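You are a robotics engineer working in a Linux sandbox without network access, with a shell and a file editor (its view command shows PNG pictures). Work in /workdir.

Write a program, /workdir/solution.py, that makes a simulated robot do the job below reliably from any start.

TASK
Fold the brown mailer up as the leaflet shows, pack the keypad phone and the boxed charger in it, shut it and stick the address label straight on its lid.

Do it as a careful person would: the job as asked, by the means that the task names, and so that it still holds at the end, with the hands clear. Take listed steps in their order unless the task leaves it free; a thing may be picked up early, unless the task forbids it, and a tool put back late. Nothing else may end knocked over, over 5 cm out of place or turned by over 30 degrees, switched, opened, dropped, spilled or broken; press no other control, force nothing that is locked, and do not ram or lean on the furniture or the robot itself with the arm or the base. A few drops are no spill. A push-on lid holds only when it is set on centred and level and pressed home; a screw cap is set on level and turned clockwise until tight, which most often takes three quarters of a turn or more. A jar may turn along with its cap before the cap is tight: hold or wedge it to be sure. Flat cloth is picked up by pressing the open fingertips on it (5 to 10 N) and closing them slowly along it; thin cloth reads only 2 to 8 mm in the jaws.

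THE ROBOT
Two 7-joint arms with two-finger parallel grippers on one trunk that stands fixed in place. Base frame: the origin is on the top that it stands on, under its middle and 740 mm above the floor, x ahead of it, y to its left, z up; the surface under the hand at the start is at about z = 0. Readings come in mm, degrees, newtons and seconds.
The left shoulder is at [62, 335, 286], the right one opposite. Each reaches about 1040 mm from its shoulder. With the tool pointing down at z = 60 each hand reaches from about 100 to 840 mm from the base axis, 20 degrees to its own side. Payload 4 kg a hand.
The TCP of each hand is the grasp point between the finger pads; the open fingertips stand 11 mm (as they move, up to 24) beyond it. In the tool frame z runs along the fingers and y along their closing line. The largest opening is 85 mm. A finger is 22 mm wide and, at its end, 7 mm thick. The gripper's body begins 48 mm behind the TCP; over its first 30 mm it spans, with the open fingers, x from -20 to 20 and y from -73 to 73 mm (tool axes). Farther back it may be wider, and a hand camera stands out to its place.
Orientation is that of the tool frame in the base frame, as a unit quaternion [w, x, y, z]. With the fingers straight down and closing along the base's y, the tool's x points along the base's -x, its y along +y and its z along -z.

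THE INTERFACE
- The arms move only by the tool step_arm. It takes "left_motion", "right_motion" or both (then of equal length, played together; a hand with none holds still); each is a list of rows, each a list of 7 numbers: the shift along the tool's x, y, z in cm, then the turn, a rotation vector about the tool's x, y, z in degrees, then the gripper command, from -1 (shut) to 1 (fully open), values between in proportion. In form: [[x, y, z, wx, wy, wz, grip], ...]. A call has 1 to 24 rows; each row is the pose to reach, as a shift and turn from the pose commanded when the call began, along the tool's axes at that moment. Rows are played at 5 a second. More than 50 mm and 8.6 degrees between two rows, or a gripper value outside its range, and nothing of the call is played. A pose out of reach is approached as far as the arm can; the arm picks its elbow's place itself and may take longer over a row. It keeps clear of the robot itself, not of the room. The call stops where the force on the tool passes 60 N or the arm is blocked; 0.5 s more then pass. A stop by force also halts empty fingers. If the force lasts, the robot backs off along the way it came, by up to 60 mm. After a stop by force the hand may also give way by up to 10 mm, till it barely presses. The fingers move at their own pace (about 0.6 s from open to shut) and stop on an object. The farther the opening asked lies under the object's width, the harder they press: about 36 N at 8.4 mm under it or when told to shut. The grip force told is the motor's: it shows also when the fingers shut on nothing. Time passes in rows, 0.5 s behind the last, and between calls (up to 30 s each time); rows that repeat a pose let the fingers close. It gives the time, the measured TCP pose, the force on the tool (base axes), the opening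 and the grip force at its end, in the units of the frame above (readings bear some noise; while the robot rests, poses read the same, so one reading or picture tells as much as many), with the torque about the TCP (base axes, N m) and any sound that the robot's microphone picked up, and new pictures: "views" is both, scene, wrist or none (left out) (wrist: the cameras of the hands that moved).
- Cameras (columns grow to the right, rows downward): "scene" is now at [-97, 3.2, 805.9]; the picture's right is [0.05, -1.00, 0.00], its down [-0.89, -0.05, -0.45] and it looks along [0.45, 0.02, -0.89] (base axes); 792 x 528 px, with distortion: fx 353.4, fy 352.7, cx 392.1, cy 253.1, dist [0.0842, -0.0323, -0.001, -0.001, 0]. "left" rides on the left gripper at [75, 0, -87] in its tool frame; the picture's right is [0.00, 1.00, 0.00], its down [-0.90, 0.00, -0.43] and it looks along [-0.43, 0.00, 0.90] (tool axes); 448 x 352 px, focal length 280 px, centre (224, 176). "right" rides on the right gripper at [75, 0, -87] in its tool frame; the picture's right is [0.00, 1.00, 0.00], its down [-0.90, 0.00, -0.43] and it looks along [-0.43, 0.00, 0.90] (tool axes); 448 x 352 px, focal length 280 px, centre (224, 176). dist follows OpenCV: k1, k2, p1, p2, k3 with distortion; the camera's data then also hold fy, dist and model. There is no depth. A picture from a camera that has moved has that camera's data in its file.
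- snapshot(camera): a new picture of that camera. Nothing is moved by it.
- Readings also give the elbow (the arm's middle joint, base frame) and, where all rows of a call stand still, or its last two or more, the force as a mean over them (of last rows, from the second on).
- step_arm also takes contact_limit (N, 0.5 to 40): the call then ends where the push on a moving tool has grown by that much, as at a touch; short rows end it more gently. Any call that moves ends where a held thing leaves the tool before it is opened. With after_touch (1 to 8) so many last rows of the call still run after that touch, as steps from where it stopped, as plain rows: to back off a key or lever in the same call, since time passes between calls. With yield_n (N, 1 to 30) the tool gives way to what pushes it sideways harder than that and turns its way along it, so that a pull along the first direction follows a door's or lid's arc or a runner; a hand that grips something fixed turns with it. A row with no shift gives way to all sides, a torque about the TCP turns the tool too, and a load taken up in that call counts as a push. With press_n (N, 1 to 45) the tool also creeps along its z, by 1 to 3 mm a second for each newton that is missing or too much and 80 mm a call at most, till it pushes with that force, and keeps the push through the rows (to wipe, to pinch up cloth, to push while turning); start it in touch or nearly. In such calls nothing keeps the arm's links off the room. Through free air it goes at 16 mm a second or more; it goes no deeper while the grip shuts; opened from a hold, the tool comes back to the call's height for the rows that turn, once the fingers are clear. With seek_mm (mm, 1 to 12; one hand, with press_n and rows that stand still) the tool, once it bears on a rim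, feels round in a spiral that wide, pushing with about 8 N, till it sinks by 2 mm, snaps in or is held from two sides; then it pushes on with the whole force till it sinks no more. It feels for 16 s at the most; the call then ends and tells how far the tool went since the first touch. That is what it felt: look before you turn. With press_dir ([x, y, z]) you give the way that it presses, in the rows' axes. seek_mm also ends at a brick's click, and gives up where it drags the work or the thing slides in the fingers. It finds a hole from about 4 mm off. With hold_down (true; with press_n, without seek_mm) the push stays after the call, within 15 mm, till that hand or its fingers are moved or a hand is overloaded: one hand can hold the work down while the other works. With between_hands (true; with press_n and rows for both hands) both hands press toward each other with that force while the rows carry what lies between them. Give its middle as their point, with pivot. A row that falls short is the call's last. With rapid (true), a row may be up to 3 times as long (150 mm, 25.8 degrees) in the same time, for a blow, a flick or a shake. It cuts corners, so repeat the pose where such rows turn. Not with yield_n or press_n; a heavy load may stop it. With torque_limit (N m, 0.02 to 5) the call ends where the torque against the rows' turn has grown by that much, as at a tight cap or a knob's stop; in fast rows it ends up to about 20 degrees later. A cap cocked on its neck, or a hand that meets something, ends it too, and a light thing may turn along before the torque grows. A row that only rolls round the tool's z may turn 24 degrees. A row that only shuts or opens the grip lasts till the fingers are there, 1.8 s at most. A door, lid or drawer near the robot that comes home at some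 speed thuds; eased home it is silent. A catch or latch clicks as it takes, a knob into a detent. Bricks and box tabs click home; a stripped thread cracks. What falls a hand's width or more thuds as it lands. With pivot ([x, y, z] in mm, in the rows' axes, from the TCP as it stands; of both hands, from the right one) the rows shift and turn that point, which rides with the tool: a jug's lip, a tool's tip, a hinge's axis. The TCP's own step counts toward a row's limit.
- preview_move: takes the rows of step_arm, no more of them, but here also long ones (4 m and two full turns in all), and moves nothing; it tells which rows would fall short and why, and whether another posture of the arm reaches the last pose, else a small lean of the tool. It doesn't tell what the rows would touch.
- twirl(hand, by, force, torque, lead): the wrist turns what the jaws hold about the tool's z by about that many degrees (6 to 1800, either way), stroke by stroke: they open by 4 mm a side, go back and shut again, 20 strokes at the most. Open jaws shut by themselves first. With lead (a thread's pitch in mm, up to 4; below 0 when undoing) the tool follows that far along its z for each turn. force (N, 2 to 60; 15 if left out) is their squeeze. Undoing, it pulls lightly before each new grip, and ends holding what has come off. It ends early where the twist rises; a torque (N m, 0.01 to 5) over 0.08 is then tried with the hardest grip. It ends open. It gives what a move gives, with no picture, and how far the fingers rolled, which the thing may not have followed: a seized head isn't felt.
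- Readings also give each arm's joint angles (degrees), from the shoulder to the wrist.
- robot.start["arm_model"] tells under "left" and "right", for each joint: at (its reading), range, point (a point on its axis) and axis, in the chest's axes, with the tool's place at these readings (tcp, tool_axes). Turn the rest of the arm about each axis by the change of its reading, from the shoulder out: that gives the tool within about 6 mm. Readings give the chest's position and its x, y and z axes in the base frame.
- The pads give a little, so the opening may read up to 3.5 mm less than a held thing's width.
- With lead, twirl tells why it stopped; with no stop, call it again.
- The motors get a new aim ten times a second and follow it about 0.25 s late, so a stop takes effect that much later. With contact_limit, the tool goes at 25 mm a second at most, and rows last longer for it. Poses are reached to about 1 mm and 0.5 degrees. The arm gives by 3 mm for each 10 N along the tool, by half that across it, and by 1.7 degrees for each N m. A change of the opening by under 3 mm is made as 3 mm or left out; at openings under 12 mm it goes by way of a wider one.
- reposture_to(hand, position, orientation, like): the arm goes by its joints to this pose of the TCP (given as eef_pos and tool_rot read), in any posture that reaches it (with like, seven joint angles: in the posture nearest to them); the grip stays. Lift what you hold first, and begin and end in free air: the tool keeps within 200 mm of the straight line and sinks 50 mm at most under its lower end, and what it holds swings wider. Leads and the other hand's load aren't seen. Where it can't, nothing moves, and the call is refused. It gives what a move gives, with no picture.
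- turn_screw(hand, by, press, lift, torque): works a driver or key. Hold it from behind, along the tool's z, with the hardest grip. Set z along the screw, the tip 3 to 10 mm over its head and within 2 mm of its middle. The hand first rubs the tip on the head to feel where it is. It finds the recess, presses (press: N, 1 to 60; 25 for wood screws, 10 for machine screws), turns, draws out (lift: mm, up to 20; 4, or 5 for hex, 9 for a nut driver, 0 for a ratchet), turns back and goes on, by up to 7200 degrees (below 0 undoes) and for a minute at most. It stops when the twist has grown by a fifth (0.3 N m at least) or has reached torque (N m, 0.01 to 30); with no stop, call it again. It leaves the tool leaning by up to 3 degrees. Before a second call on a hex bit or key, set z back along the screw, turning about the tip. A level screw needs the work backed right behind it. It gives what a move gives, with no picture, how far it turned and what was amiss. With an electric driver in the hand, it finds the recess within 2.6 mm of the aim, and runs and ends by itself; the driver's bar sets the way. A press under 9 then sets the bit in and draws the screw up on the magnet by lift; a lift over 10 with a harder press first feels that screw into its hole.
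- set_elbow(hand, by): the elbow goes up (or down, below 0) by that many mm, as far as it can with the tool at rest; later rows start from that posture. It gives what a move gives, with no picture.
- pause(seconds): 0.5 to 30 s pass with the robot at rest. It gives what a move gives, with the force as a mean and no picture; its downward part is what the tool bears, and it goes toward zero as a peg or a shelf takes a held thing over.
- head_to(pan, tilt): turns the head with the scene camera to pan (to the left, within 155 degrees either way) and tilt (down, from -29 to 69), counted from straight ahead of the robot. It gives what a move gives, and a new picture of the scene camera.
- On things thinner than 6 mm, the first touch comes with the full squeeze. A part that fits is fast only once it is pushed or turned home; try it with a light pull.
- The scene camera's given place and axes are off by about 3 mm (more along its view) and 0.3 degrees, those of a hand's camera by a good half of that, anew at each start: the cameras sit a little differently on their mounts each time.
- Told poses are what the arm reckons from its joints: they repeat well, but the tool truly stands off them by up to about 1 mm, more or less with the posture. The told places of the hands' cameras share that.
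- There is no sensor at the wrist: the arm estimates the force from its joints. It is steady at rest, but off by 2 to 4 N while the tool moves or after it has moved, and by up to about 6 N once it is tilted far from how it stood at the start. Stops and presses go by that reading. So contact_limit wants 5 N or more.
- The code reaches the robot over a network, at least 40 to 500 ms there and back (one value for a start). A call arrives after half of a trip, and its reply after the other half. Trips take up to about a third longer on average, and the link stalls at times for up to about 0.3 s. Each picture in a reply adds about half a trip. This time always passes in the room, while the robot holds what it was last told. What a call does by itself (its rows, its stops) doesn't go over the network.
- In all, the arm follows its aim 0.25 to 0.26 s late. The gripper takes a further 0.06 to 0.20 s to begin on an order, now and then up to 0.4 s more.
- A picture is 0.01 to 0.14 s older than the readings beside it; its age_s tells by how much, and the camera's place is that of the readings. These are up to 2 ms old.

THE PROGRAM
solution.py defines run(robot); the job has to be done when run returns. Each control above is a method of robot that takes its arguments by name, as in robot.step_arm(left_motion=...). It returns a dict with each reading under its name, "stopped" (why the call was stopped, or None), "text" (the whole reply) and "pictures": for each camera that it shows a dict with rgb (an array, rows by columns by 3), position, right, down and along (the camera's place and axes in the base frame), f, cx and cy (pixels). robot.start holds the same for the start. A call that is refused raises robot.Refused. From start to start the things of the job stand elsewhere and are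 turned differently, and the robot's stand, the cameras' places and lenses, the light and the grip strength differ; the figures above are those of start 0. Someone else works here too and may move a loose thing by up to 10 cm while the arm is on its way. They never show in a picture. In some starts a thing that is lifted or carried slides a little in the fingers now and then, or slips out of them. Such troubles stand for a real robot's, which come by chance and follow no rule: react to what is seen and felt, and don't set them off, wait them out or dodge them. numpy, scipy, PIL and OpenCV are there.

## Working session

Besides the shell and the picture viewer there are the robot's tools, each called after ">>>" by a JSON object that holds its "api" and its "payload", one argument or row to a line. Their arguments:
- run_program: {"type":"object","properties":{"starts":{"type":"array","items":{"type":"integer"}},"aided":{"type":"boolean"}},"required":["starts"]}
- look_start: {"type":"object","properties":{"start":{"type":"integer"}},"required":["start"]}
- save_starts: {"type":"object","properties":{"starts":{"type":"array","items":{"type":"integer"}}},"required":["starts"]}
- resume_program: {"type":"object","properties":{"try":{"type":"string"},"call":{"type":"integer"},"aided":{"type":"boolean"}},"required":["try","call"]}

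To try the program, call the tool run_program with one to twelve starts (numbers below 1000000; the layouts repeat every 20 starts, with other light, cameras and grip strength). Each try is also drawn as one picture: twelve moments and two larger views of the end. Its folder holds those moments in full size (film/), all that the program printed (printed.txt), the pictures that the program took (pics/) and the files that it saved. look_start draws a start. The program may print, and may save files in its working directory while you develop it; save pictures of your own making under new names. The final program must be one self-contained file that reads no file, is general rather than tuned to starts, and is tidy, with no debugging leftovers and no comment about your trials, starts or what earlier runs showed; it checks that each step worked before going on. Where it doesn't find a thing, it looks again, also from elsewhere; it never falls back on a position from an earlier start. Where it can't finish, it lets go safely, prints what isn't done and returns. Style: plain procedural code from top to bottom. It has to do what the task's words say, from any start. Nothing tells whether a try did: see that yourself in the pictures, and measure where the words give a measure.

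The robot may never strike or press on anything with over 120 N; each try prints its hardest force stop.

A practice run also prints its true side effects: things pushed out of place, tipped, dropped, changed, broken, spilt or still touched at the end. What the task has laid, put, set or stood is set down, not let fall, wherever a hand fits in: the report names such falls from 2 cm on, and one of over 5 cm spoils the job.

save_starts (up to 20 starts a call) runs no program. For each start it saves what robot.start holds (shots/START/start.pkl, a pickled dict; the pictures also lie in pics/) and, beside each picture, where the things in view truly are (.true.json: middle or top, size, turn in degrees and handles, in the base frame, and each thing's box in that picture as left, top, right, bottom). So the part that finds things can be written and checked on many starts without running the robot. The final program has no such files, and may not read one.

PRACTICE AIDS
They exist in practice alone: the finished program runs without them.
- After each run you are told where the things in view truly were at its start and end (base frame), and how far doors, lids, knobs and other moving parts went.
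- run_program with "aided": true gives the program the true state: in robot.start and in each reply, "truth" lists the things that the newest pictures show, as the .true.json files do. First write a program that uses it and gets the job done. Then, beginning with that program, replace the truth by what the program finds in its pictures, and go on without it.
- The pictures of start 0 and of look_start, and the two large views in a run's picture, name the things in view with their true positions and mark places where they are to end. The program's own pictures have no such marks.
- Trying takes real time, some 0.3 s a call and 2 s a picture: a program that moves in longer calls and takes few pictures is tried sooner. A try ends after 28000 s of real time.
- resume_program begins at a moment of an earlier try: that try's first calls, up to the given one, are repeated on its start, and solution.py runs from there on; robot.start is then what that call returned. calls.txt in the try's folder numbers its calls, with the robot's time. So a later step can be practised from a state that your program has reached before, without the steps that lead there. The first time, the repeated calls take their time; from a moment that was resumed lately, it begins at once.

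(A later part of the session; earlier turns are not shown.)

View /workdir/tmp/zoom075.png

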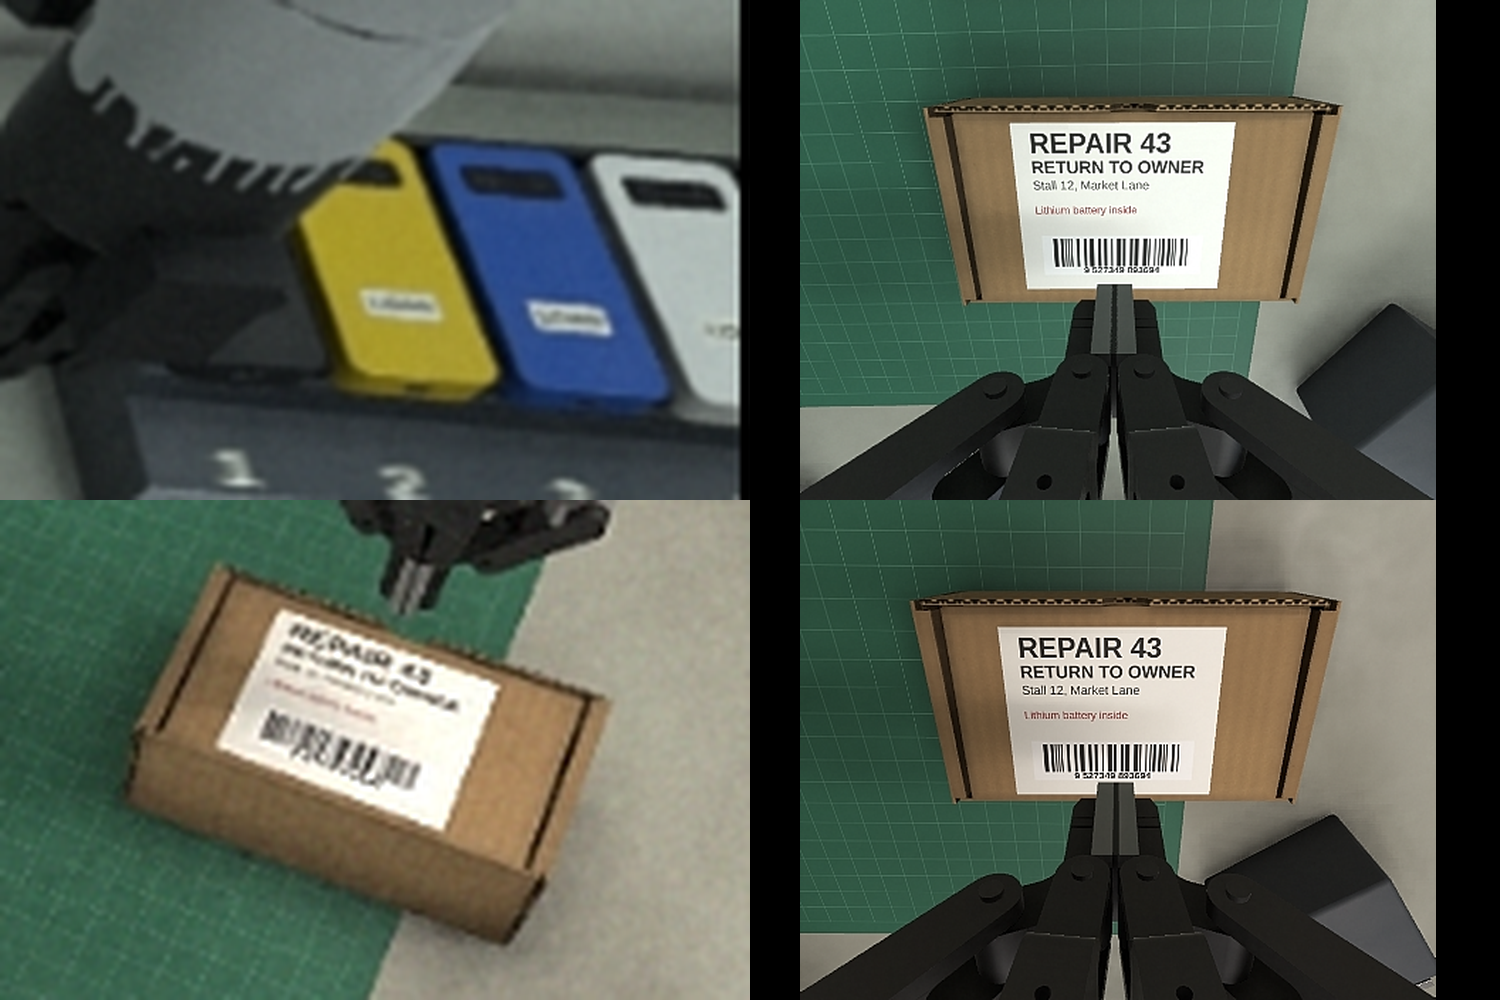

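>>> {"api": "run_program", "payload": {
  "starts": [1048,1049,1050,1051,1052,1053,1054,1055,1056,1057,1058,1059],
  "aided": false
}}

```text
start 1048: the program ran to its end; ended at 1089 s after 526 calls; force stops 0; side effects: none; picture: runs/076_start1048/film.png
truly, at the start (base frame, mm): brown mailer middle [434.0, 13.0, 2.0], turned 87.0 degrees; keypad phone middle [169.0, 229.0, 8.0], turned 85.0 degrees; brown mailer inside top [430.0, 14.0, 3.0], turned 87.0 degrees; boxed charger middle [396.0, 405.0, 12.0], turned 147.0 degrees; address label middle [288.0, -317.0, 75.0], turned -65.0 degrees; leaflet middle [622.0, 394.0, 133.0], turned -90.0 degrees; brown mailer right inner wall middle [443.0, 212.0, 2.0], turned to 0.0 degrees (shut 90.0, open 0.0); brown mailer right wall top middle [441.0, 178.0, 2.0], turned to 0.0 degrees (shut 90.0, open 0.0); brown mailer left back ear middle [344.0, -101.0, 2.0], turned to 0.0 degrees (shut 90.0, open 0.0); brown mailer left outer wall middle [428.0, -117.0, 2.0], turned to -0.0 degrees (shut 90.0, open 0.0); brown mailer back wall middle [348.0, 17.0, 2.0], turned to -0.0 degrees (shut 90.0, open 0.0); brown mailer right outer wall middle [440.0, 143.0, 2.0], turned to -0.0 degrees (shut 90.0, open 0.0); brown mailer left wall top middle [426.0, -151.0, 2.0], turned to 0.0 degrees (shut 90.0, open 0.0); brown mailer left lid wing middle [259.0, -89.0, 2.0], turned to 0.0 degrees (shut 90.0, open 0.0); brown mailer right front ear middle [523.0, 128.0, 2.0], turned to -0.0 degrees (shut 90.0, open 0.0); brown mailer left inner wall middle [425.0, -186.0, 2.0], turned to 0.0 degrees (shut 90.0, open 0.0)
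truly, at the end (base frame, mm): address label middle [411.0, 25.0, 65.0], turned -88.0 degrees; brown mailer right wall top middle [409.0, 113.0, 65.0], turned to 90.9 degrees (shut 90.0, open 0.0); label feeder middle [322.0, -302.0, 38.0], turned -65.0 degrees; brown mailer left wall top middle [414.0, -77.0, 65.0], turned to 89.3 degrees (shut 90.0, open 0.0); brown mailer right outer wall middle [408.0, 117.0, 33.0], turned to 89.6 degrees (shut 90.0, open 0.0); brown mailer right lid wing middle [408.0, 101.0, 40.0], turned to 100.1 degrees (shut 90.0, open 0.0); brown mailer right inner wall middle [409.0, 109.0, 33.0], turned to 88.4 degrees (shut 90.0, open 0.0); brown mailer left outer wall middle [415.0, -80.0, 33.0], turned to 89.6 degrees (shut 90.0, open 0.0); brown mailer left lid wing middle [413.0, -67.0, 40.0], turned to 95.4 degrees (shut 90.0, open 0.0); brown mailer left inner wall middle [414.0, -73.0, 34.0], turned to 90.0 degrees (shut 90.0, open 0.0); brown mailer lid middle [411.0, 18.0, 63.0], turned to 90.7 degrees (shut 90.0, open 0.0); brown mailer back wall middle [358.0, 16.0, 33.0], turned to 91.2 degrees (shut 90.0, open 0.0); brown mailer tuck flap middle [463.0, 20.0, 33.0], turned to 88.9 degrees (shut 90.0, open 0.0); brown mailer front wall middle [466.0, 20.0, 33.0], turned to 89.2 degrees (shut 90.0, open 0.0); leaflet middle [622.0, 394.0, 133.0], turned -90.0 degrees
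truly, parts that move: brown mailer right inner wall turns from 90 (shut) to 0 (open) degrees: 0 at the start, 0 to 110.8 on the way, 88.4 at the end; brown mailer right wall top turns from 90 (shut) to 0 (open) degrees: 0 at the start, -0.8 to 94.2 on the way, 90.9 at the end; brown mailer left back ear turns from 90 (shut) to 0 (open) degrees: 0 at the start, -43.5 to 156.8 on the way, 89.5 at the end; brown mailer left outer wall turns from 90 (shut) to 0 (open) degrees: -0 at the start, -0 to 90.4 on the way, 89.6 at the end; brown mailer back wall turns from 90 (shut) to 0 (open) degrees: -0 at the start, -0 to 152 on the way, 91.2 at the end; brown mailer right outer wall turns from 90 (shut) to 0 (open) degrees: -0 at the start, -0 to 90.4 on the way, 89.6 at the end; brown mailer left wall top turns from 90 (shut) to 0 (open) degrees: 0 at the start, 0 to 93.1 on the way, 89.3 at the end; brown mailer left lid wing turns from 90 (shut) to 0 (open) degrees: 0 at the start, 0 to 165.4 on the way, 95.4 at the end
Done.

start 1049: the program ran to its end; ended at 1049 s after 603 calls; force stops 0; side effects: none; picture: runs/076_start1049/film.png
truly, at the start (base frame, mm): brown mailer middle [289.0, -53.0, 2.0], turned 6.0 degrees; keypad phone middle [301.0, 284.0, 8.0], turned -151.0 degrees; brown mailer inside top [288.0, -49.0, 3.0], turned 6.0 degrees; boxed charger middle [430.0, 212.0, 12.0], turned 46.0 degrees; address label middle [436.0, -305.0, 75.0], turned -102.0 degrees; label feeder middle [472.0, -313.0, 38.0], turned -102.0 degrees; brown mailer right front ear middle [415.0, -125.0, 2.0], turned to -0.0 degrees (shut 90.0, open 0.0); leaflet middle [620.0, 261.0, 133.0], turned -91.0 degrees; brown mailer right lid wing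 middle [381.0, 127.0, 2.0], turned to 0.0 degrees (shut 90.0, open 0.0); brown mailer right inner wall middle [487.0, -33.0, 2.0], turned to 0.0 degrees (shut 90.0, open 0.0); brown mailer right wall top middle [453.0, -36.0, 2.0], turned to 0.0 degrees (shut 90.0, open 0.0); brown mailer right outer wall middle [418.0, -40.0, 2.0], turned to -0.0 degrees (shut 90.0, open 0.0); brown mailer right back ear middle [398.0, 43.0, 2.0], turned to 0.0 degrees (shut 90.0, open 0.0); brown mailer tuck flap middle [263.0, 195.0, 2.0], turned to -0.0 degrees (shut 90.0, open 0.0); brown mailer front wall middle [297.0, -138.0, 2.0], turned to 0.0 degrees (shut 90.0, open 0.0); brown mailer lid middle [271.0, 115.0, 2.0], turned to -0.0 degrees (shut 90.0, open 0.0)
truly, at the end (base frame, mm): address label middle [394.0, 5.0, 64.0], turned -90.0 degrees; brown mailer left wall top middle [395.0, -98.0, 65.0], turned to 86.7 degrees (shut 90.0, open 0.0); brown mailer right wall top middle [395.0, 93.0, 65.0], turned to 86.1 degrees (shut 90.0, open 0.0); brown mailer left outer wall middle [395.0, -101.0, 33.0], turned to 89.6 degrees (shut 90.0, open 0.0); brown mailer left lid wing middle [394.0, -87.0, 39.0], turned to 95.5 degrees (shut 90.0, open 0.0); label feeder middle [472.0, -313.0, 38.0], turned -102.0 degrees; brown mailer left inner wall middle [395.0, -94.0, 34.0], turned to 92.7 degrees (shut 90.0, open 0.0); brown mailer right outer wall middle [395.0, 96.0, 33.0], turned to 89.6 degrees (shut 90.0, open 0.0); brown mailer right inner wall middle [395.0, 89.0, 34.0], turned to 93.2 degrees (shut 90.0, open 0.0); brown mailer lid middle [395.0, -3.0, 62.0], turned to 91.2 degrees (shut 90.0, open 0.0); leaflet middle [620.0, 261.0, 133.0], turned -91.0 degrees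; brown mailer back wall middle [342.0, -3.0, 33.0], turned to 91.2 degrees (shut 90.0, open 0.0); brown mailer tuck flap middle [447.0, -3.0, 32.0], turned to 88.4 degrees (shut 90.0, open 0.0); brown mailer front wall middle [450.0, -3.0, 33.0], turned to 89.2 degrees (shut 90.0, open 0.0)
truly, parts that move: brown mailer right front ear turns from 90 (shut) to 0 (open) degrees: -0 at the start, -8.3 to 157.6 on the way, 89.6 at the end; brown mailer right lid wing turns from 90 (shut) to 0 (open) degrees: 0 at the start, -1.7 to 171.8 on the way, 99.8 at the end; brown mailer right inner wall turns from 90 (shut) to 0 (open) degrees: 0 at the start, 0 to 109 on the way, 93.2 at the end; brown mailer right wall top turns from 90 (shut) to 0 (open) degrees: 0 at the start, -1 to 92.9 on the way, 86.1 at the end; brown mailer right outer wall turns from 90 (shut) to 0 (open) degrees: -0 at the start, -0.1 to 90.4 on the way, 89.6 at the end; brown mailer right back ear turns from 90 (shut) to 0 (open) degrees: 0 at the start, -46.5 to 166.5 on the way, 89.5 at the end; brown mailer tuck flap turns from 90 (shut) to 0 (open) degrees: -0 at the start, -0 to 138.5 on the way, 88.4 at the end; brown mailer front wall turns from 90 (shut) to 0 (open) degrees: 0 at the start, 0 to 138.9 on the way, 89.2 at the end
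Done.

start 1050: the program ran to its end; ended at 1056 s after 531 calls; force stops 0; side effects: none; picture: runs/076_start1050/film.png
truly, at the start (base frame, mm): brown mailer middle [242.0, 54.0, 2.0], turned -56.0 degrees; keypad phone middle [284.0, 304.0, 8.0], turned 1.0 degrees; brown mailer inside top [245.0, 56.0, 3.0], turned -56.0 degrees; boxed charger middle [424.0, 341.0, 12.0], turned 26.0 degrees; address label middle [202.0, -310.0, 75.0], turned -57.0 degrees; leaflet middle [635.0, 405.0, 133.0], turned -91.0 degrees; brown mailer right back ear middle [378.0, 2.0, 2.0], turned to 0.0 degrees (shut 90.0, open 0.0); brown mailer right outer wall middle [314.0, -54.0, 2.0], turned to -0.0 degrees (shut 90.0, open 0.0); brown mailer right wall top middle [334.0, -83.0, 2.0], turned to 0.0 degrees (shut 90.0, open 0.0); brown mailer right inner wall middle [353.0, -111.0, 2.0], turned to 0.0 degrees (shut 90.0, open 0.0); brown mailer right lid wing middle [444.0, 57.0, 2.0], turned to 0.0 degrees (shut 90.0, open 0.0); brown mailer back wall middle [313.0, 102.0, 2.0], turned to -0.0 degrees (shut 90.0, open 0.0); brown mailer right front ear middle [238.0, -91.0, 2.0], turned to -0.0 degrees (shut 90.0, open 0.0); brown mailer lid middle [383.0, 149.0, 2.0], turned to -0.0 degrees (shut 90.0, open 0.0); brown mailer front wall middle [171.0, 7.0, 2.0], turned to 0.0 degrees (shut 90.0, open 0.0); brown mailer tuck flap middle [449.0, 193.0, 2.0], turned to -0.0 degrees (shut 90.0, open 0.0)
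truly, at the end (base frame, mm): address label middle [414.0, 12.0, 64.0], turned -88.0 degrees; brown mailer right wall top middle [410.0, 99.0, 65.0], turned to 90.0 degrees (shut 90.0, open 0.0); brown mailer left wall top middle [417.0, -91.0, 65.0], turned to 87.7 degrees (shut 90.0, open 0.0); brown mailer right outer wall middle [410.0, 102.0, 33.0], turned to 89.6 degrees (shut 90.0, open 0.0); brown mailer right lid wing middle [410.0, 87.0, 39.0], turned to 98.0 degrees (shut 90.0, open 0.0); brown mailer right inner wall middle [410.0, 95.0, 34.0], turned to 89.3 degrees (shut 90.0, open 0.0); brown mailer left outer wall middle [418.0, -95.0, 33.0], turned to 89.6 degrees (shut 90.0, open 0.0); label feeder middle [233.0, -290.0, 38.0], turned -56.0 degrees; brown mailer left lid wing middle [416.0, -81.0, 39.0], turned to 95.4 degrees (shut 90.0, open 0.0); brown mailer left inner wall middle [417.0, -88.0, 34.0], turned to 91.7 degrees (shut 90.0, open 0.0); brown mailer lid middle [414.0, 4.0, 62.0], turned to 91.2 degrees (shut 90.0, open 0.0); brown mailer back wall middle [361.0, 2.0, 33.0], turned to 91.2 degrees (shut 90.0, open 0.0); brown mailer tuck flap middle [465.0, 6.0, 32.0], turned to 88.4 degrees (shut 90.0, open 0.0); brown mailer front wall middle [468.0, 6.0, 33.0], turned to 89.2 degrees (shut 90.0, open 0.0); leaflet middle [635.0, 405.0, 133.0], turned -91.0 degrees
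truly, parts that move: brown mailer right back ear turns from 90 (shut) to 0 (open) degrees: 0 at the start, -48.5 to 163 on the way, 89.5 at the end; brown mailer right outer wall turns from 90 (shut) to 0 (open) degrees: -0 at the start, -0 to 90.5 on the way, 89.6 at the end; brown mailer right wall top turns from 90 (shut) to 0 (open) degrees: 0 at the start, -0.8 to 92.3 on the way, 90 at the end; brown mailer right inner wall turns from 90 (shut) to 0 (open) degrees: 0 at the start, 0 to 110 on the way, 89.3 at the end; brown mailer right lid wing turns from 90 (shut) to 0 (open) degrees: 0 at the start, -1.4 to 168.5 on the way, 98 at the end; brown mailer back wall turns from 90 (shut) to 0 (open) degrees: -0 at the start, -0.1 to 153.4 on the way, 91.2 at the end; brown mailer right front ear turns from 90 (shut) to 0 (open) degrees: -0 at the start, -6.6 to 161.8 on the way, 89.6 at the end; brown mailer lid turns from 90 (shut) to 0 (open) degrees: -0 at the start, -50.1 to 91.5 on the way, 91.2 at the end
Done.

start 1051: the program ran to its end; ended at 1088 s after 572 calls; force stops 0; side effects: none; picture: runs/076_start1051/film.png
truly, at the start (base frame, mm): brown mailer middle [255.0, -46.0, 2.0], turned 162.0 degrees; keypad phone middle [199.0, 303.0, 8.0], turned -58.0 degrees; brown mailer inside top [254.0, -50.0, 3.0], turned 162.0 degrees; boxed charger middle [375.0, 196.0, 12.0], turned 139.0 degrees; address label middle [432.0, -353.0, 75.0], turned -67.0 degrees; leaflet middle [617.0, 264.0, 133.0], turned -90.0 degrees; brown mailer left inner wall middle [445.0, -106.0, 2.0], turned to 0.0 degrees (shut 90.0, open 0.0); brown mailer left wall top middle [412.0, -95.0, 2.0], turned to 0.0 degrees (shut 90.0, open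 0.0); label feeder middle [466.0, -339.0, 38.0], turned -67.0 degrees; brown mailer left back ear middle [343.0, -162.0, 2.0], turned to 0.0 degrees (shut 90.0, open 0.0); brown mailer left outer wall middle [379.0, -85.0, 2.0], turned to -0.0 degrees (shut 90.0, open 0.0); brown mailer left front ear middle [393.0, -1.0, 2.0], turned to -0.0 degrees (shut 90.0, open 0.0); brown mailer front wall middle [280.0, 35.0, 2.0], turned to 0.0 degrees (shut 90.0, open 0.0); brown mailer left lid wing middle [309.0, -241.0, 2.0], turned to 0.0 degrees (shut 90.0, open 0.0); brown mailer back wall middle [229.0, -127.0, 2.0], turned to -0.0 degrees (shut 90.0, open 0.0); brown mailer lid middle [204.0, -207.0, 2.0], turned to -0.0 degrees (shut 90.0, open 0.0)
truly, at the end (base frame, mm): address label middle [350.0, 11.0, 64.0], turned 81.0 degrees; brown mailer right wall top middle [365.0, 95.0, 65.0], turned to 89.1 degrees (shut 90.0, open 0.0); brown mailer left wall top middle [334.0, -93.0, 65.0], turned to 86.5 degrees (shut 90.0, open 0.0); brown mailer right outer wall middle [366.0, 98.0, 33.0], turned to 89.6 degrees (shut 90.0, open 0.0); brown mailer left outer wall middle [334.0, -97.0, 33.0], turned to 89.6 degrees (shut 90.0, open 0.0); brown mailer right inner wall middle [365.0, 91.0, 34.0], turned to 90.2 degrees (shut 90.0, open 0.0); brown mailer left lid wing middle [335.0, -82.0, 39.0], turned to 97.5 degrees (shut 90.0, open 0.0); brown mailer left inner wall middle [335.0, -90.0, 34.0], turned to 92.8 degrees (shut 90.0, open 0.0); label feeder middle [466.0, -339.0, 38.0], turned -67.0 degrees; brown mailer lid middle [350.0, 1.0, 62.0], turned to 91.3 degrees (shut 90.0, open 0.0); leaflet middle [617.0, 264.0, 133.0], turned -90.0 degrees; brown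 mailer front wall middle [404.0, -8.0, 33.0], turned to 89.2 degrees (shut 90.0, open 0.0); brown mailer tuck flap middle [401.0, -8.0, 32.0], turned to 88.3 degrees (shut 90.0, open 0.0); brown mailer back wall middle [297.0, 9.0, 33.0], turned to 91.2 degrees (shut 90.0, open 0.0)
truly, parts that move: brown mailer left inner wall turns from 90 (shut) to 0 (open) degrees: 0 at the start, 0 to 110.8 on the way, 92.8 at the end; brown mailer left wall top turns from 90 (shut) to 0 (open) degrees: 0 at the start, 0 to 93 on the way, 86.5 at the end; brown mailer left back ear turns from 90 (shut) to 0 (open) degrees: 0 at the start, -21.9 to 158.6 on the way, 89.5 at the end; brown mailer left outer wall turns from 90 (shut) to 0 (open) degrees: -0 at the start, -0 to 90.4 on the way, 89.6 at the end; brown mailer left front ear turns from 90 (shut) to 0 (open) degrees: -0 at the start, -10.3 to 159.4 on the way, 89.5 at the end; brown mailer front wall turns from 90 (shut) to 0 (open) degrees: 0 at the start, 0 to 139.9 on the way, 89.2 at the end; brown mailer left lid wing turns from 90 (shut) to 0 (open) degrees: 0 at the start, 0 to 168 on the way, 97.5 at the end; brown mailer back wall turns from 90 (shut) to 0 (open) degrees: -0 at the start, -0.1 to 152.8 on the way, 91.2 at the end
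Done.

start 1052: the program ran to its end; ended at 1209 s after 566 calls; force stops 0; side effects: none; picture: runs/076_start1052/film.png
truly, at the start (base frame, mm): brown mailer middle [241.0, 40.0, 2.0], turned -173.0 degrees; keypad phone middle [362.0, 196.0, 8.0], turned 0.0 degrees; brown mailer inside top [241.0, 36.0, 3.0], turned -173.0 degrees; boxed charger middle [270.0, 282.0, 12.0], turned -172.0 degrees; address label middle [435.0, -404.0, 75.0], turned -99.0 degrees; brown mailer left lid wing middle [371.0, -114.0, 2.0], turned to 0.0 degrees (shut 90.0, open 0.0); brown mailer left back ear middle [369.0, -28.0, 2.0], turned to 0.0 degrees (shut 90.0, open 0.0); brown mailer left inner wall middle [438.0, 65.0, 2.0], turned to 0.0 degrees (shut 90.0, open 0.0); brown mailer left wall top middle [404.0, 61.0, 2.0], turned to 0.0 degrees (shut 90.0, open 0.0); brown mailer left outer wall middle [370.0, 57.0, 2.0], turned to -0.0 degrees (shut 90.0, open 0.0); brown mailer lid middle [262.0, -128.0, 2.0], turned to -0.0 degrees (shut 90.0, open 0.0); leaflet middle [645.0, 304.0, 133.0], turned -91.0 degrees; brown mailer back wall middle [252.0, -45.0, 2.0], turned to -0.0 degrees (shut 90.0, open 0.0); brown mailer tuck flap middle [272.0, -207.0, 2.0], turned to -0.0 degrees (shut 90.0, open 0.0); brown mailer left front ear middle [348.0, 139.0, 2.0], turned to -0.0 degrees (shut 90.0, open 0.0); label feeder middle [472.0, -409.0, 38.0], turned -99.0 degrees
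truly, at the end (base frame, mm): address label middle [354.0, 9.0, 64.0], turned -100.0 degrees; brown mailer right wall top middle [368.0, 93.0, 65.0], turned to 87.3 degrees (shut 90.0, open 0.0); brown mailer left wall top middle [337.0, -95.0, 65.0], turned to 84.6 degrees (shut 90.0, open 0.0); brown mailer right outer wall middle [369.0, 96.0, 33.0], turned to 89.6 degrees (shut 90.0, open 0.0); brown mailer left outer wall middle [337.0, -98.0, 33.0], turned to 89.6 degrees (shut 90.0, open 0.0); brown mailer right inner wall middle [368.0, 89.0, 34.0], turned to 92.0 degrees (shut 90.0, open 0.0); brown mailer left lid wing middle [338.0, -84.0, 39.0], turned to 95.3 degrees (shut 90.0, open 0.0); brown mailer left inner wall middle [338.0, -91.0, 34.0], turned to 94.7 degrees (shut 90.0, open 0.0); brown mailer lid middle [353.0, -1.0, 63.0], turned to 91.0 degrees (shut 90.0, open 0.0); label feeder middle [472.0, -409.0, 38.0], turned -99.0 degrees; brown mailer front wall middle [407.0, -10.0, 33.0], turned to 89.2 degrees (shut 90.0, open 0.0); brown mailer tuck flap middle [404.0, -9.0, 32.0], turned to 88.7 degrees (shut 90.0, open 0.0); brown mailer back wall middle [300.0, 8.0, 33.0], turned to 91.2 degrees (shut 90.0, open 0.0); leaflet middle [645.0, 304.0, 133.0], turned -91.0 degrees
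truly, parts that move: brown mailer left lid wing turns from 90 (shut) to 0 (open) degrees: 0 at the start, 0 to 164.9 on the way, 95.3 at the end; brown mailer left back ear turns from 90 (shut) to 0 (open) degrees: 0 at the start, -27.8 to 152.7 on the way, 89.5 at the end; brown mailer left inner wall turns from 90 (shut) to 0 (open) degrees: 0 at the start, 0 to 109.5 on the way, 94.7 at the end; brown mailer left wall top turns from 90 (shut) to 0 (open) degrees: 0 at the start, 0 to 92.8 on the way, 84.6 at the end; brown mailer left outer wall turns from 90 (shut) to 0 (open) degrees: -0 at the start, -0 to 90.4 on the way, 89.6 at the end; brown mailer lid turns from 90 (shut) to 0 (open) degrees: -0 at the start, -52.3 to 91.5 on the way, 91 at the end; brown mailer back wall turns from 90 (shut) to 0 (open) degrees: -0 at the start, -0.1 to 148.2 on the way, 91.2 at the end; brown mailer tuck flap turns from 90 (shut) to 0 (open) degrees: -0 at the start, -0 to 141.1 on the way, 88.7 at the end
Done.

start 1053: the program ran to its end; ended at 1116 s after 570 calls; force stops 0; side effects: none; picture: runs/076_start1053/film.png
truly, at the start (base frame, mm): brown mailer middle [331.0, 19.0, 2.0], turned -179.0 degrees; keypad phone middle [299.0, 226.0, 8.0], turned 157.0 degrees; brown mailer inside top [331.0, 15.0, 3.0], turned -179.0 degrees; boxed charger middle [455.0, 311.0, 12.0], turned -82.0 degrees; address label middle [395.0, -414.0, 75.0], turned -92.0 degrees; brown mailer left lid wing middle [445.0, -147.0, 2.0], turned to 0.0 degrees (shut 90.0, open 0.0); brown mailer left back ear middle [451.0, -62.0, 2.0], turned to 0.0 degrees (shut 90.0, open 0.0); leaflet middle [646.0, 304.0, 133.0], turned -90.0 degrees; brown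 mailer left inner wall middle [530.0, 24.0, 2.0], turned to 0.0 degrees (shut 90.0, open 0.0); brown mailer left wall top middle [495.0, 24.0, 2.0], turned to 0.0 degrees (shut 90.0, open 0.0); brown mailer lid middle [335.0, -150.0, 2.0], turned to -0.0 degrees (shut 90.0, open 0.0); brown mailer left outer wall middle [461.0, 23.0, 2.0], turned to -0.0 degrees (shut 90.0, open 0.0); brown mailer tuck flap middle [337.0, -230.0, 2.0], turned to -0.0 degrees (shut 90.0, open 0.0); brown mailer back wall middle [333.0, -66.0, 2.0], turned to -0.0 degrees (shut 90.0, open 0.0); brown mailer left front ear middle [447.0, 106.0, 2.0], turned to -0.0 degrees (shut 90.0, open 0.0); label feeder middle [432.0, -415.0, 38.0], turned -92.0 degrees
truly, at the end (base frame, mm): address label middle [397.0, 8.0, 64.0], turned 92.0 degrees; brown mailer right wall top middle [395.0, 97.0, 65.0], turned to 89.4 degrees (shut 90.0, open 0.0); brown mailer left wall top middle [401.0, -93.0, 65.0], turned to 87.1 degrees (shut 90.0, open 0.0); brown mailer right outer wall middle [395.0, 101.0, 33.0], turned to 89.6 degrees (shut 90.0, open 0.0); brown mailer right lid wing middle [394.0, 88.0, 39.0], turned to 92.6 degrees (shut 90.0, open 0.0); brown mailer right inner wall middle [395.0, 94.0, 34.0], turned to 90.0 degrees (shut 90.0, open 0.0); brown mailer left outer wall middle [401.0, -96.0, 33.0], turned to 89.6 degrees (shut 90.0, open 0.0); brown mailer left lid wing middle [400.0, -83.0, 39.0], turned to 94.9 degrees (shut 90.0, open 0.0); brown mailer left inner wall middle [401.0, -89.0, 34.0], turned to 92.3 degrees (shut 90.0, open 0.0); brown mailer lid middle [398.0, 2.0, 62.0], turned to 91.0 degrees (shut 90.0, open 0.0); label feeder middle [432.0, -415.0, 38.0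], turned -92.0 degrees; brown mailer back wall middle [345.0, 1.0, 33.0], turned to 91.2 degrees (shut 90.0, open 0.0); brown mailer tuck flap middle [449.0, 4.0, 32.0], turned to 88.6 degrees (shut 90.0, open 0.0); brown mailer front wall middle [452.0, 4.0, 33.0], turned to 89.2 degrees (shut 90.0, open 0.0); leaflet middle [646.0, 304.0, 133.0], turned -90.0 degrees
truly, parts that move: brown mailer left lid wing turns from 90 (shut) to 0 (open) degrees: 0 at the start, 0 to 165.4 on the way, 94.9 at the end; brown mailer left back ear turns from 90 (shut) to 0 (open) degrees: 0 at the start, -45.4 to 158.4 on the way, 89.5 at the end; brown mailer left inner wall turns from 90 (shut) to 0 (open) degrees: 0 at the start, 0 to 110.2 on the way, 92.3 at the end; brown mailer left wall top turns from 90 (shut) to 0 (open) degrees: 0 at the start, 0 to 92.3 on the way, 87.1 at the end; brown mailer lid turns from 90 (shut) to 0 (open) degrees: -0 at the start, -52.1 to 91.4 on the way, 91 at the end; brown mailer left outer wall turns from 90 (shut) to 0 (open) degrees: -0 at the start, -0 to 90.4 on the way, 89.6 at the end; brown mailer tuck flap turns from 90 (shut) to 0 (open) degrees: -0 at the start, -0 to 141.3 on the way, 88.6 at the end; brown mailer back wall turns from 90 (shut) to 0 (open) degrees: -0 at the start, -0.1 to 152.5 on the way, 91.2 at the end
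Done.

start 1054: the program ran to its end; ended at 1121 s after 576 calls; force stops 0; side effects: none; picture: runs/076_start1054/film.png
truly, at the start (base frame, mm): brown mailer middle [274.0, -85.0, 2.0], turned -14.0 degrees; keypad phone middle [138.0, 168.0, 8.0], turned -103.0 degrees; brown mailer inside top [275.0, -81.0, 3.0], turned -14.0 degrees; boxed charger middle [465.0, 278.0, 12.0], turned 69.0 degrees; address label middle [422.0, -348.0, 75.0], turned -77.0 degrees; brown mailer right lid wing middle [423.0, 52.0, 2.0], turned to 0.0 degrees (shut 90.0, open 0.0); brown mailer tuck flap middle [336.0, 157.0, 2.0], turned to -0.0 degrees (shut 90.0, open 0.0); brown mailer lid middle [316.0, 79.0, 2.0], turned to -0.0 degrees (shut 90.0, open 0.0); brown mailer right back ear middle [410.0, -33.0, 2.0], turned to 0.0 degrees (shut 90.0, open 0.0); brown mailer back wall middle [296.0, -2.0, 2.0], turned to -0.0 degrees (shut 90.0, open 0.0); brown mailer right wall top middle [434.0, -126.0, 2.0], turned to 0.0 degrees (shut 90.0, open 0.0); brown mailer right front ear middle [369.0, -196.0, 2.0], turned to -0.0 degrees (shut 90.0, open 0.0); label feeder middle [458.0, -340.0, 38.0], turned -77.0 degrees; brown mailer right inner wall middle [467.0, -135.0, 2.0], turned to 0.0 degrees (shut 90.0, open 0.0); brown mailer right outer wall middle [400.0, -118.0, 2.0], turned to -0.0 degrees (shut 90.0, open 0.0); leaflet middle [641.0, 315.0, 133.0], turned -90.0 degrees
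truly, at the end (base frame, mm): address label middle [357.0, 15.0, 65.0], turned 81.0 degrees; brown mailer right wall top middle [371.0, 100.0, 65.0], turned to 88.9 degrees (shut 90.0, open 0.0); brown mailer left wall top middle [341.0, -88.0, 65.0], turned to 87.8 degrees (shut 90.0, open 0.0); brown mailer right outer wall middle [372.0, 103.0, 33.0], turned to 89.6 degrees (shut 90.0, open 0.0); brown mailer right inner wall middle [371.0, 96.0, 34.0], turned to 90.5 degrees (shut 90.0, open 0.0); brown mailer left outer wall middle [341.0, -92.0, 33.0], turned to 89.6 degrees (shut 90.0, open 0.0); label feeder middle [458.0, -340.0, 38.0], turned -77.0 degrees; brown mailer left lid wing middle [343.0, -77.0, 40.0], turned to 97.7 degrees (shut 90.0, open 0.0); brown mailer left inner wall middle [342.0, -84.0, 34.0], turned to 91.5 degrees (shut 90.0, open 0.0); brown mailer lid middle [356.0, 6.0, 63.0], turned to 90.5 degrees (shut 90.0, open 0.0); brown mailer back wall middle [304.0, 14.0, 33.0], turned to 91.2 degrees (shut 90.0, open 0.0); brown mailer tuck flap middle [407.0, -2.0, 33.0], turned to 89.2 degrees (shut 90.0, open 0.0); brown mailer front wall middle [410.0, -3.0, 33.0], turned to 89.2 degrees (shut 90.0, open 0.0); leaflet middle [641.0, 315.0, 133.0], turned -90.0 degrees
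truly, parts that move: brown mailer right lid wing turns from 90 (shut) to 0 (open) degrees: 0 at the start, -0.8 to 169.6 on the way, 99.6 at the end; brown mailer tuck flap turns from 90 (shut) to 0 (open) degrees: -0 at the start, -0 to 140.9 on the way, 89.2 at the end; brown mailer lid turns from 90 (shut) to 0 (open) degrees: -0 at the start, -52.9 to 91.4 on the way, 90.5 at the end; brown mailer right back ear turns from 90 (shut) to 0 (open) degrees: 0 at the start, -49.5 to 165 on the way, 89.5 at the end; brown mailer back wall turns from 90 (shut) to 0 (open) degrees: -0 at the start, -0.1 to 153.6 on the way, 91.2 at the end; brown mailer right wall top turns from 90 (shut) to 0 (open) degrees: 0 at the start, -1.1 to 93.5 on the way, 88.9 at the end; brown mailer right front ear turns from 90 (shut) to 0 (open) degrees: -0 at the start, -9.7 to 160.5 on the way, 89.5 at the end; brown mailer right inner wall turns from 90 (shut) to 0 (open) degrees: 0 at the start, 0 to 99.3 on the way, 90.5 at the end
Trying again: stopped in row 6 (left hand): the arm was blocked (upper arm on something outside); the commanded pose is now the measured one
Done.

start 1055: the program ran to its end; ended at 1154 s after 568 calls; force stops 0; side effects: none; picture: runs/076_start1055/film.png
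truly, at the start (base frame, mm): brown mailer middle [488.0, 41.0, 2.0], turned 98.0 degrees; keypad phone middle [457.0, 451.0, 8.0], turned 151.0 degrees; brown mailer inside top [484.0, 41.0, 3.0], turned 98.0 degrees; boxed charger middle [266.0, 268.0, 12.0], turned -125.0 degrees; address label middle [249.0, -249.0, 75.0], turned -86.0 degrees; brown mailer left lid wing middle [337.0, -93.0, 2.0], turned to 0.0 degrees (shut 90.0, open 0.0); brown mailer left back ear middle [423.0, -89.0, 2.0], turned to 0.0 degrees (shut 90.0, open 0.0); brown mailer lid middle [321.0, 16.0, 2.0], turned to -0.0 degrees (shut 90.0, open 0.0); brown mailer back wall middle [404.0, 29.0, 2.0], turned to -0.0 degrees (shut 90.0, open 0.0); label feeder middle [286.0, -247.0, 38.0], turned -86.0 degrees; brown mailer right inner wall middle [459.0, 238.0, 2.0], turned to 0.0 degrees (shut 90.0, open 0.0); brown mailer left outer wall middle [507.0, -87.0, 2.0], turned to -0.0 degrees (shut 90.0, open 0.0); brown mailer right wall top middle [464.0, 204.0, 2.0], turned to 0.0 degrees (shut 90.0, open 0.0); brown mailer tuck flap middle [241.0, 4.0, 2.0], turned to -0.0 degrees (shut 90.0, open 0.0); brown mailer left wall top middle [513.0, -122.0, 2.0], turned to 0.0 degrees (shut 90.0, open 0.0); brown mailer right back ear middle [388.0, 146.0, 2.0], turned to 0.0 degrees (shut 90.0, open 0.0)
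truly, at the end (base frame, mm): address label middle [412.0, 47.0, 64.0], turned -88.0 degrees; brown mailer right wall top middle [411.0, 133.0, 65.0], turned to 90.6 degrees (shut 90.0, open 0.0); label feeder middle [286.0, -247.0, 38.0], turned -86.0 degrees; brown mailer right outer wall middle [410.0, 136.0, 33.0], turned to 89.6 degrees (shut 90.0, open 0.0); brown mailer right lid wing middle [410.0, 121.0, 40.0], turned to 98.5 degrees (shut 90.0, open 0.0); brown mailer right inner wall middle [411.0, 129.0, 34.0], turned to 88.8 degrees (shut 90.0, open 0.0); brown mailer left wall top middle [417.0, -57.0, 65.0], turned to 86.9 degrees (shut 90.0, open 0.0); brown mailer lid middle [414.0, 38.0, 63.0], turned to 90.8 degrees (shut 90.0, open 0.0); brown mailer left outer wall middle [417.0, -61.0, 33.0], turned to 89.6 degrees (shut 90.0, open 0.0); brown mailer left lid wing middle [416.0, -47.0, 40.0], turned to 95.2 degrees (shut 90.0, open 0.0); brown mailer left inner wall middle [417.0, -54.0, 34.0], turned to 92.5 degrees (shut 90.0, open 0.0); brown mailer back wall middle [361.0, 36.0, 33.0], turned to 91.2 degrees (shut 90.0, open 0.0); brown mailer tuck flap middle [465.0, 40.0, 33.0], turned to 88.8 degrees (shut 90.0, open 0.0); brown mailer front wall middle [468.0, 40.0, 33.0], turned to 89.2 degrees (shut 90.0, open 0.0); leaflet middle [641.0, 415.0, 133.0], turned -90.0 degrees
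truly, parts that move: brown mailer left lid wing turns from 90 (shut) to 0 (open) degrees: 0 at the start, 0 to 163.3 on the way, 95.2 at the end; brown mailer left back ear turns from 90 (shut) to 0 (open) degrees: 0 at the start, -21.1 to 157.9 on the way, 89.5 at the end; brown mailer lid turns from 90 (shut) to 0 (open) degrees: -0 at the start, -50.4 to 91.5 on the way, 90.8 at the end; brown mailer back wall turns from 90 (shut) to 0 (open) degrees: -0 at the start, -0.1 to 152.5 on the way, 91.2 at the end; brown mailer right inner wall turns from 90 (shut) to 0 (open) degrees: 0 at the start, 0 to 107.1 on the way, 88.8 at the end; brown mailer left outer wall turns from 90 (shut) to 0 (open) degrees: -0 at the start, -0 to 90.4 on the way, 89.6 at the end; brown mailer right wall top turns from 90 (shut) to 0 (open) degrees: 0 at the start, -0.8 to 92.5 on the way, 90.6 at the end; brown mailer tuck flap turns from 90 (shut) to 0 (open) degrees: -0 at the start, -0 to 138.2 on the way, 88.8 at the end
Trying again: stopped (left hand): the held thing left the tool; the commanded pose is now the measured one
Done.

start 1056: the program ran to its end; ended at 1123 s after 565 calls; force stops 0; side effects: none; picture: runs/076_start1056/film.png
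truly, at the start (base frame, mm): brown mailer middle [400.0, 33.0, 2.0], turned -102.0 degrees; keypad phone middle [161.0, 197.0, 8.0], turned -154.0 degrees; brown mailer inside top [404.0, 32.0, 3.0], turned -102.0 degrees; boxed charger middle [180.0, 412.0, 12.0], turned -1.0 degrees; address label middle [179.0, -230.0, 75.0], turned -118.0 degrees; leaflet middle [639.0, 406.0, 133.0], turned -89.0 degrees; brown mailer right lid wing middle [542.0, -111.0, 2.0], turned to 0.0 degrees (shut 90.0, open 0.0); brown mailer right back ear middle [457.0, -101.0, 2.0], turned to 0.0 degrees (shut 90.0, open 0.0); brown mailer lid middle [566.0, -3.0, 2.0], turned to -0.0 degrees (shut 90.0, open 0.0); brown mailer back wall middle [484.0, 15.0, 2.0], turned to -0.0 degrees (shut 90.0, open 0.0); brown mailer tuck flap middle [644.0, -21.0, 2.0], turned to -0.0 degrees (shut 90.0, open 0.0); brown mailer left inner wall middle [443.0, 227.0, 2.0], turned to 0.0 degrees (shut 90.0, open 0.0); brown mailer right outer wall middle [372.0, -94.0, 2.0], turned to -0.0 degrees (shut 90.0, open 0.0); brown mailer right wall top middle [365.0, -128.0, 2.0], turned to 0.0 degrees (shut 90.0, open 0.0); brown mailer left wall top middle [435.0, 194.0, 2.0], turned to 0.0 degrees (shut 90.0, open 0.0); brown mailer right inner wall middle [358.0, -162.0, 2.0], turned to 0.0 degrees (shut 90.0, open 0.0)
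truly, at the end (base frame, mm): address label middle [414.0, 7.0, 65.0], turned -91.0 degrees; brown mailer left wall top middle [413.0, -97.0, 65.0], turned to 86.3 degrees (shut 90.0, open 0.0); brown mailer right wall top middle [416.0, 93.0, 65.0], turned to 88.3 degrees (shut 90.0, open 0.0); brown mailer left outer wall middle [413.0, -100.0, 33.0], turned to 89.6 degrees (shut 90.0, open 0.0); brown mailer left lid wing middle [412.0, -87.0, 40.0], turned to 94.9 degrees (shut 90.0, open 0.0); brown mailer right outer wall middle [416.0, 97.0, 33.0], turned to 89.6 degrees (shut 90.0, open 0.0); brown mailer left inner wall middle [413.0, -93.0, 34.0], turned to 93.0 degrees (shut 90.0, open 0.0); brown mailer right lid wing middle [415.0, 82.0, 40.0], turned to 98.0 degrees (shut 90.0, open 0.0); brown mailer right inner wall middle [415.0, 89.0, 34.0], turned to 91.1 degrees (shut 90.0, open 0.0); brown mailer left front ear middle [444.0, -97.0, 32.0], turned to 89.5 degrees (shut 90.0, open 0.0); label feeder middle [212.0, -248.0, 38.0], turned -118.0 degrees; brown mailer right front ear middle [446.0, 93.0, 32.0], turned to 89.5 degrees (shut 90.0, open 0.0); brown mailer lid middle [414.0, -2.0, 63.0], turned to 90.7 degrees (shut 90.0, open 0.0); brown mailer back wall middle [361.0, -1.0, 33.0], turned to 91.2 degrees (shut 90.0, open 0.0); brown mailer tuck flap middle [466.0, -3.0, 33.0], turned to 88.9 degrees (shut 90.0, open 0.0); brown mailer front wall middle [469.0, -3.0, 33.0], turned to 89.2 degrees (shut 90.0, open 0.0)
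truly, parts that move: brown mailer right lid wing turns from 90 (shut) to 0 (open) degrees: 0 at the start, -0.6 to 167.8 on the way, 98 at the end; brown mailer right back ear turns from 90 (shut) to 0 (open) degrees: 0 at the start, -45.4 to 165.5 on the way, 89.5 at the end; brown mailer lid turns from 90 (shut) to 0 (open) degrees: -0 at the start, -53.9 to 91.5 on the way, 90.7 at the end; brown mailer back wall turns from 90 (shut) to 0 (open) degrees: -0 at the start, -0.1 to 152.5 on the way, 91.2 at the end; brown mailer tuck flap turns from 90 (shut) to 0 (open) degrees: -0 at the start, -0 to 141.8 on the way, 88.9 at the end; brown mailer left inner wall turns from 90 (shut) to 0 (open) degrees: 0 at the start, 0 to 110.7 on the way, 93 at the end; brown mailer right outer wall turns from 90 (shut) to 0 (open) degrees: -0 at the start, -0 to 90.5 on the way, 89.6 at the end; brown mailer right wall top turns from 90 (shut) to 0 (open) degrees: 0 at the start, -0.8 to 92.4 on the way, 88.3 at the end
Done.

start 1057: the program ran to its end; ended at 1202 s after 601 calls; force stops 0; side effects: none; picture: runs/076_start1057/film.png
truly, at the start (base frame, mm): brown mailer middle [397.0, -177.0, 2.0], turned -111.0 degrees; keypad phone middle [154.0, 209.0, 8.0], turned 18.0 degrees; brown mailer inside top [401.0, -178.0, 3.0], turned -111.0 degrees; boxed charger middle [118.0, -7.0, 12.0], turned 63.0 degrees; address label middle [352.0, -510.0, 75.0], turned -68.0 degrees; label feeder middle [386.0, -497.0, 38.0], turned -68.0 degrees; leaflet middle [607.0, 208.0, 133.0], turned -86.0 degrees; brown mailer right inner wall middle [325.0, -362.0, 2.0], turned to 0.0 degrees (shut 90.0, open 0.0); brown mailer right back ear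 middle [433.0, -318.0, 2.0], turned to 0.0 degrees (shut 90.0, open 0.0); brown mailer left inner wall middle [469.0, 9.0, 2.0], turned to 0.0 degrees (shut 90.0, open 0.0); brown mailer right wall top middle [337.0, -330.0, 2.0], turned to 0.0 degrees (shut 90.0, open 0.0); brown mailer left wall top middle [457.0, -23.0, 2.0], turned to 0.0 degrees (shut 90.0, open 0.0); brown mailer left back ear middle [518.0, -96.0, 2.0], turned to 0.0 degrees (shut 90.0, open 0.0); brown mailer right outer wall middle [350.0, -298.0, 2.0], turned to -0.0 degrees (shut 90.0, open 0.0); brown mailer right lid wing middle [515.0, -341.0, 2.0], turned to 0.0 degrees (shut 90.0, open 0.0); brown mailer left outer wall middle [444.0, -56.0, 2.0], turned to -0.0 degrees (shut 90.0, open 0.0)
truly, at the end (base frame, mm): address label middle [395.0, 11.0, 65.0], turned 91.0 degrees; brown mailer right wall top middle [396.0, 97.0, 65.0], turned to 88.8 degrees (shut 90.0, open 0.0); brown mailer left wall top middle [397.0, -94.0, 65.0], turned to 90.1 degrees (shut 90.0, open 0.0); brown mailer right outer wall middle [396.0, 100.0, 33.0], turned to 89.6 degrees (shut 90.0, open 0.0); brown mailer left outer wall middle [397.0, -97.0, 33.0], turned to 89.6 degrees (shut 90.0, open 0.0); brown mailer right inner wall middle [396.0, 93.0, 34.0], turned to 90.5 degrees (shut 90.0, open 0.0); brown mailer left lid wing middle [396.0, -83.0, 40.0], turned to 97.3 degrees (shut 90.0, open 0.0); brown mailer left inner wall middle [397.0, -90.0, 34.0], turned to 89.3 degrees (shut 90.0, open 0.0); leaflet middle [613.0, 208.0, 133.0], turned -84.0 degrees; brown mailer lid middle [396.0, 1.0, 63.0], turned to 90.7 degrees (shut 90.0, open 0.0); brown mailer back wall middle [343.0, 1.0,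 33.0], turned to 91.2 degrees (shut 90.0, open 0.0); brown mailer tuck flap middle [448.0, 2.0, 33.0], turned to 88.9 degrees (shut 90.0, open 0.0); brown mailer front wall middle [451.0, 2.0, 33.0], turned to 89.2 degrees (shut 90.0, open 0.0); label feeder middle [412.0, -558.0, 38.0], turned -104.0 degrees
truly, parts that move: brown mailer right inner wall turns from 90 (shut) to 0 (open) degrees: 0 at the start, 0 to 99.9 on the way, 90.5 at the end; brown mailer right back ear turns from 90 (shut) to 0 (open) degrees: 0 at the start, -49.1 to 165.6 on the way, 89.5 at the end; brown mailer left inner wall turns from 90 (shut) to 0 (open) degrees: 0 at the start, 0 to 110.9 on the way, 89.3 at the end; brown mailer right wall top turns from 90 (shut) to 0 (open) degrees: 0 at the start, -0.8 to 92.9 on the way, 88.8 at the end; brown mailer left wall top turns from 90 (shut) to 0 (open) degrees: 0 at the start, 0 to 94 on the way, 90.1 at the end; brown mailer left back ear turns from 90 (shut) to 0 (open) degrees: 0 at the start, -49.1 to 158.1 on the way, 89.5 at the end; brown mailer right outer wall turns from 90 (shut) to 0 (open) degrees: -0 at the start, -0 to 90.5 on the way, 89.6 at the end; brown mailer right lid wing turns from 90 (shut) to 0 (open) degrees: 0 at the start, 0 to 169.5 on the way, 98.8 at the end
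Trying again: the fingers did not close on the charger
Trying again: the label was not where it had been
Done.

start 1058: the program ran to its end; ended at 1103 s after 526 calls; force stops 0; side effects: none; picture: runs/076_start1058/film.png
truly, at the start (base frame, mm): brown mailer middle [441.0, -66.0, 2.0], turned 104.0 degrees; keypad phone middle [205.0, 146.0, 8.0], turned 143.0 degrees; brown mailer inside top [437.0, -67.0, 3.0], turned 104.0 degrees; boxed charger middle [422.0, 321.0, 12.0], turned 157.0 degrees; address label middle [240.0, -404.0, 75.0], turned -70.0 degrees; brown mailer right inner wall middle [394.0, 127.0, 2.0], turned to 0.0 degrees (shut 90.0, open 0.0); brown mailer right wall top middle [402.0, 94.0, 2.0], turned to 0.0 degrees (shut 90.0, open 0.0); brown mailer right outer wall middle [410.0, 60.0, 2.0], turned to -0.0 degrees (shut 90.0, open 0.0); brown mailer right front ear middle [495.0, 69.0, 2.0], turned to -0.0 degrees (shut 90.0, open 0.0); leaflet middle [642.0, 308.0, 133.0], turned -91.0 degrees; brown mailer right back ear middle [331.0, 30.0, 2.0], turned to 0.0 degrees (shut 90.0, open 0.0); brown mailer left wall top middle [480.0, -226.0, 2.0], turned to 0.0 degrees (shut 90.0, open 0.0); brown mailer left inner wall middle [488.0, -260.0, 2.0], turned to 0.0 degrees (shut 90.0, open 0.0); brown mailer left outer wall middle [472.0, -192.0, 2.0], turned to -0.0 degrees (shut 90.0, open 0.0); brown mailer left front ear middle [551.0, -162.0, 2.0], turned to -0.0 degrees (shut 90.0, open 0.0); brown mailer left back ear middle [387.0, -201.0, 2.0], turned to 0.0 degrees (shut 90.0, open 0.0)
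truly, at the end (base frame, mm): address label middle [396.0, 7.0, 64.0], turned 91.0 degrees; brown mailer left wall top middle [397.0, -96.0, 65.0], turned to 87.1 degrees (shut 90.0, open 0.0); brown mailer right wall top middle [395.0, 95.0, 64.0], turned to 91.5 degrees (shut 90.0, open 0.0); brown mailer left outer wall middle [397.0, -99.0, 33.0], turned to 89.6 degrees (shut 90.0, open 0.0); brown mailer right outer wall middle [394.0, 98.0, 33.0], turned to 89.6 degrees (shut 90.0, open 0.0); brown mailer left lid wing middle [396.0, -85.0, 39.0], turned to 95.4 degrees (shut 90.0, open 0.0); brown mailer left inner wall middle [397.0, -92.0, 34.0], turned to 92.2 degrees (shut 90.0, open 0.0); brown mailer right inner wall middle [395.0, 91.0, 33.0], turned to 87.8 degrees (shut 90.0, open 0.0); label feeder middle [275.0, -391.0, 38.0], turned -70.0 degrees; brown mailer lid middle [395.0, 0.0, 62.0], turned to 91.1 degrees (shut 90.0, open 0.0); brown mailer back wall middle [342.0, -1.0, 33.0], turned to 91.2 degrees (shut 90.0, open 0.0); brown mailer tuck flap middle [447.0, 0.0, 32.0], turned to 88.5 degrees (shut 90.0, open 0.0); brown mailer front wall middle [450.0, 0.0, 33.0], turned to 89.2 degrees (shut 90.0, open 0.0); leaflet middle [642.0, 308.0, 133.0], turned -91.0 degrees
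truly, parts that move: brown mailer right inner wall turns from 90 (shut) to 0 (open) degrees: 0 at the start, 0 to 109.4 on the way, 87.8 at the end; brown mailer right wall top turns from 90 (shut) to 0 (open) degrees: 0 at the start, -0.7 to 93.3 on the way, 91.5 at the end; brown mailer right outer wall turns from 90 (shut) to 0 (open) degrees: -0 at the start, -0 to 90.4 on the way, 89.6 at the end; brown mailer right front ear turns from 90 (shut) to 0 (open) degrees: -0 at the start, -5.3 to 158.7 on the way, 89.5 at the end; brown mailer right back ear turns from 90 (shut) to 0 (open) degrees: 0 at the start, -48.3 to 165.7 on the way, 89.5 at the end; brown mailer left wall top turns from 90 (shut) to 0 (open) degrees: 0 at the start, 0 to 93.1 on the way, 87.1 at the end; brown mailer left inner wall turns from 90 (shut) to 0 (open) degrees: 0 at the start, 0 to 110.6 on the way, 92.2 at the end; brown mailer left outer wall turns from 90 (shut) to 0 (open) degrees: -0 at the start, -0 to 90.4 on the way, 89.6 at the end
Done.

start 1059: the program ran to its end; ended at 1213 s after 561 calls; force stops 0; side effects: none; picture: runs/076_start1059/film.png
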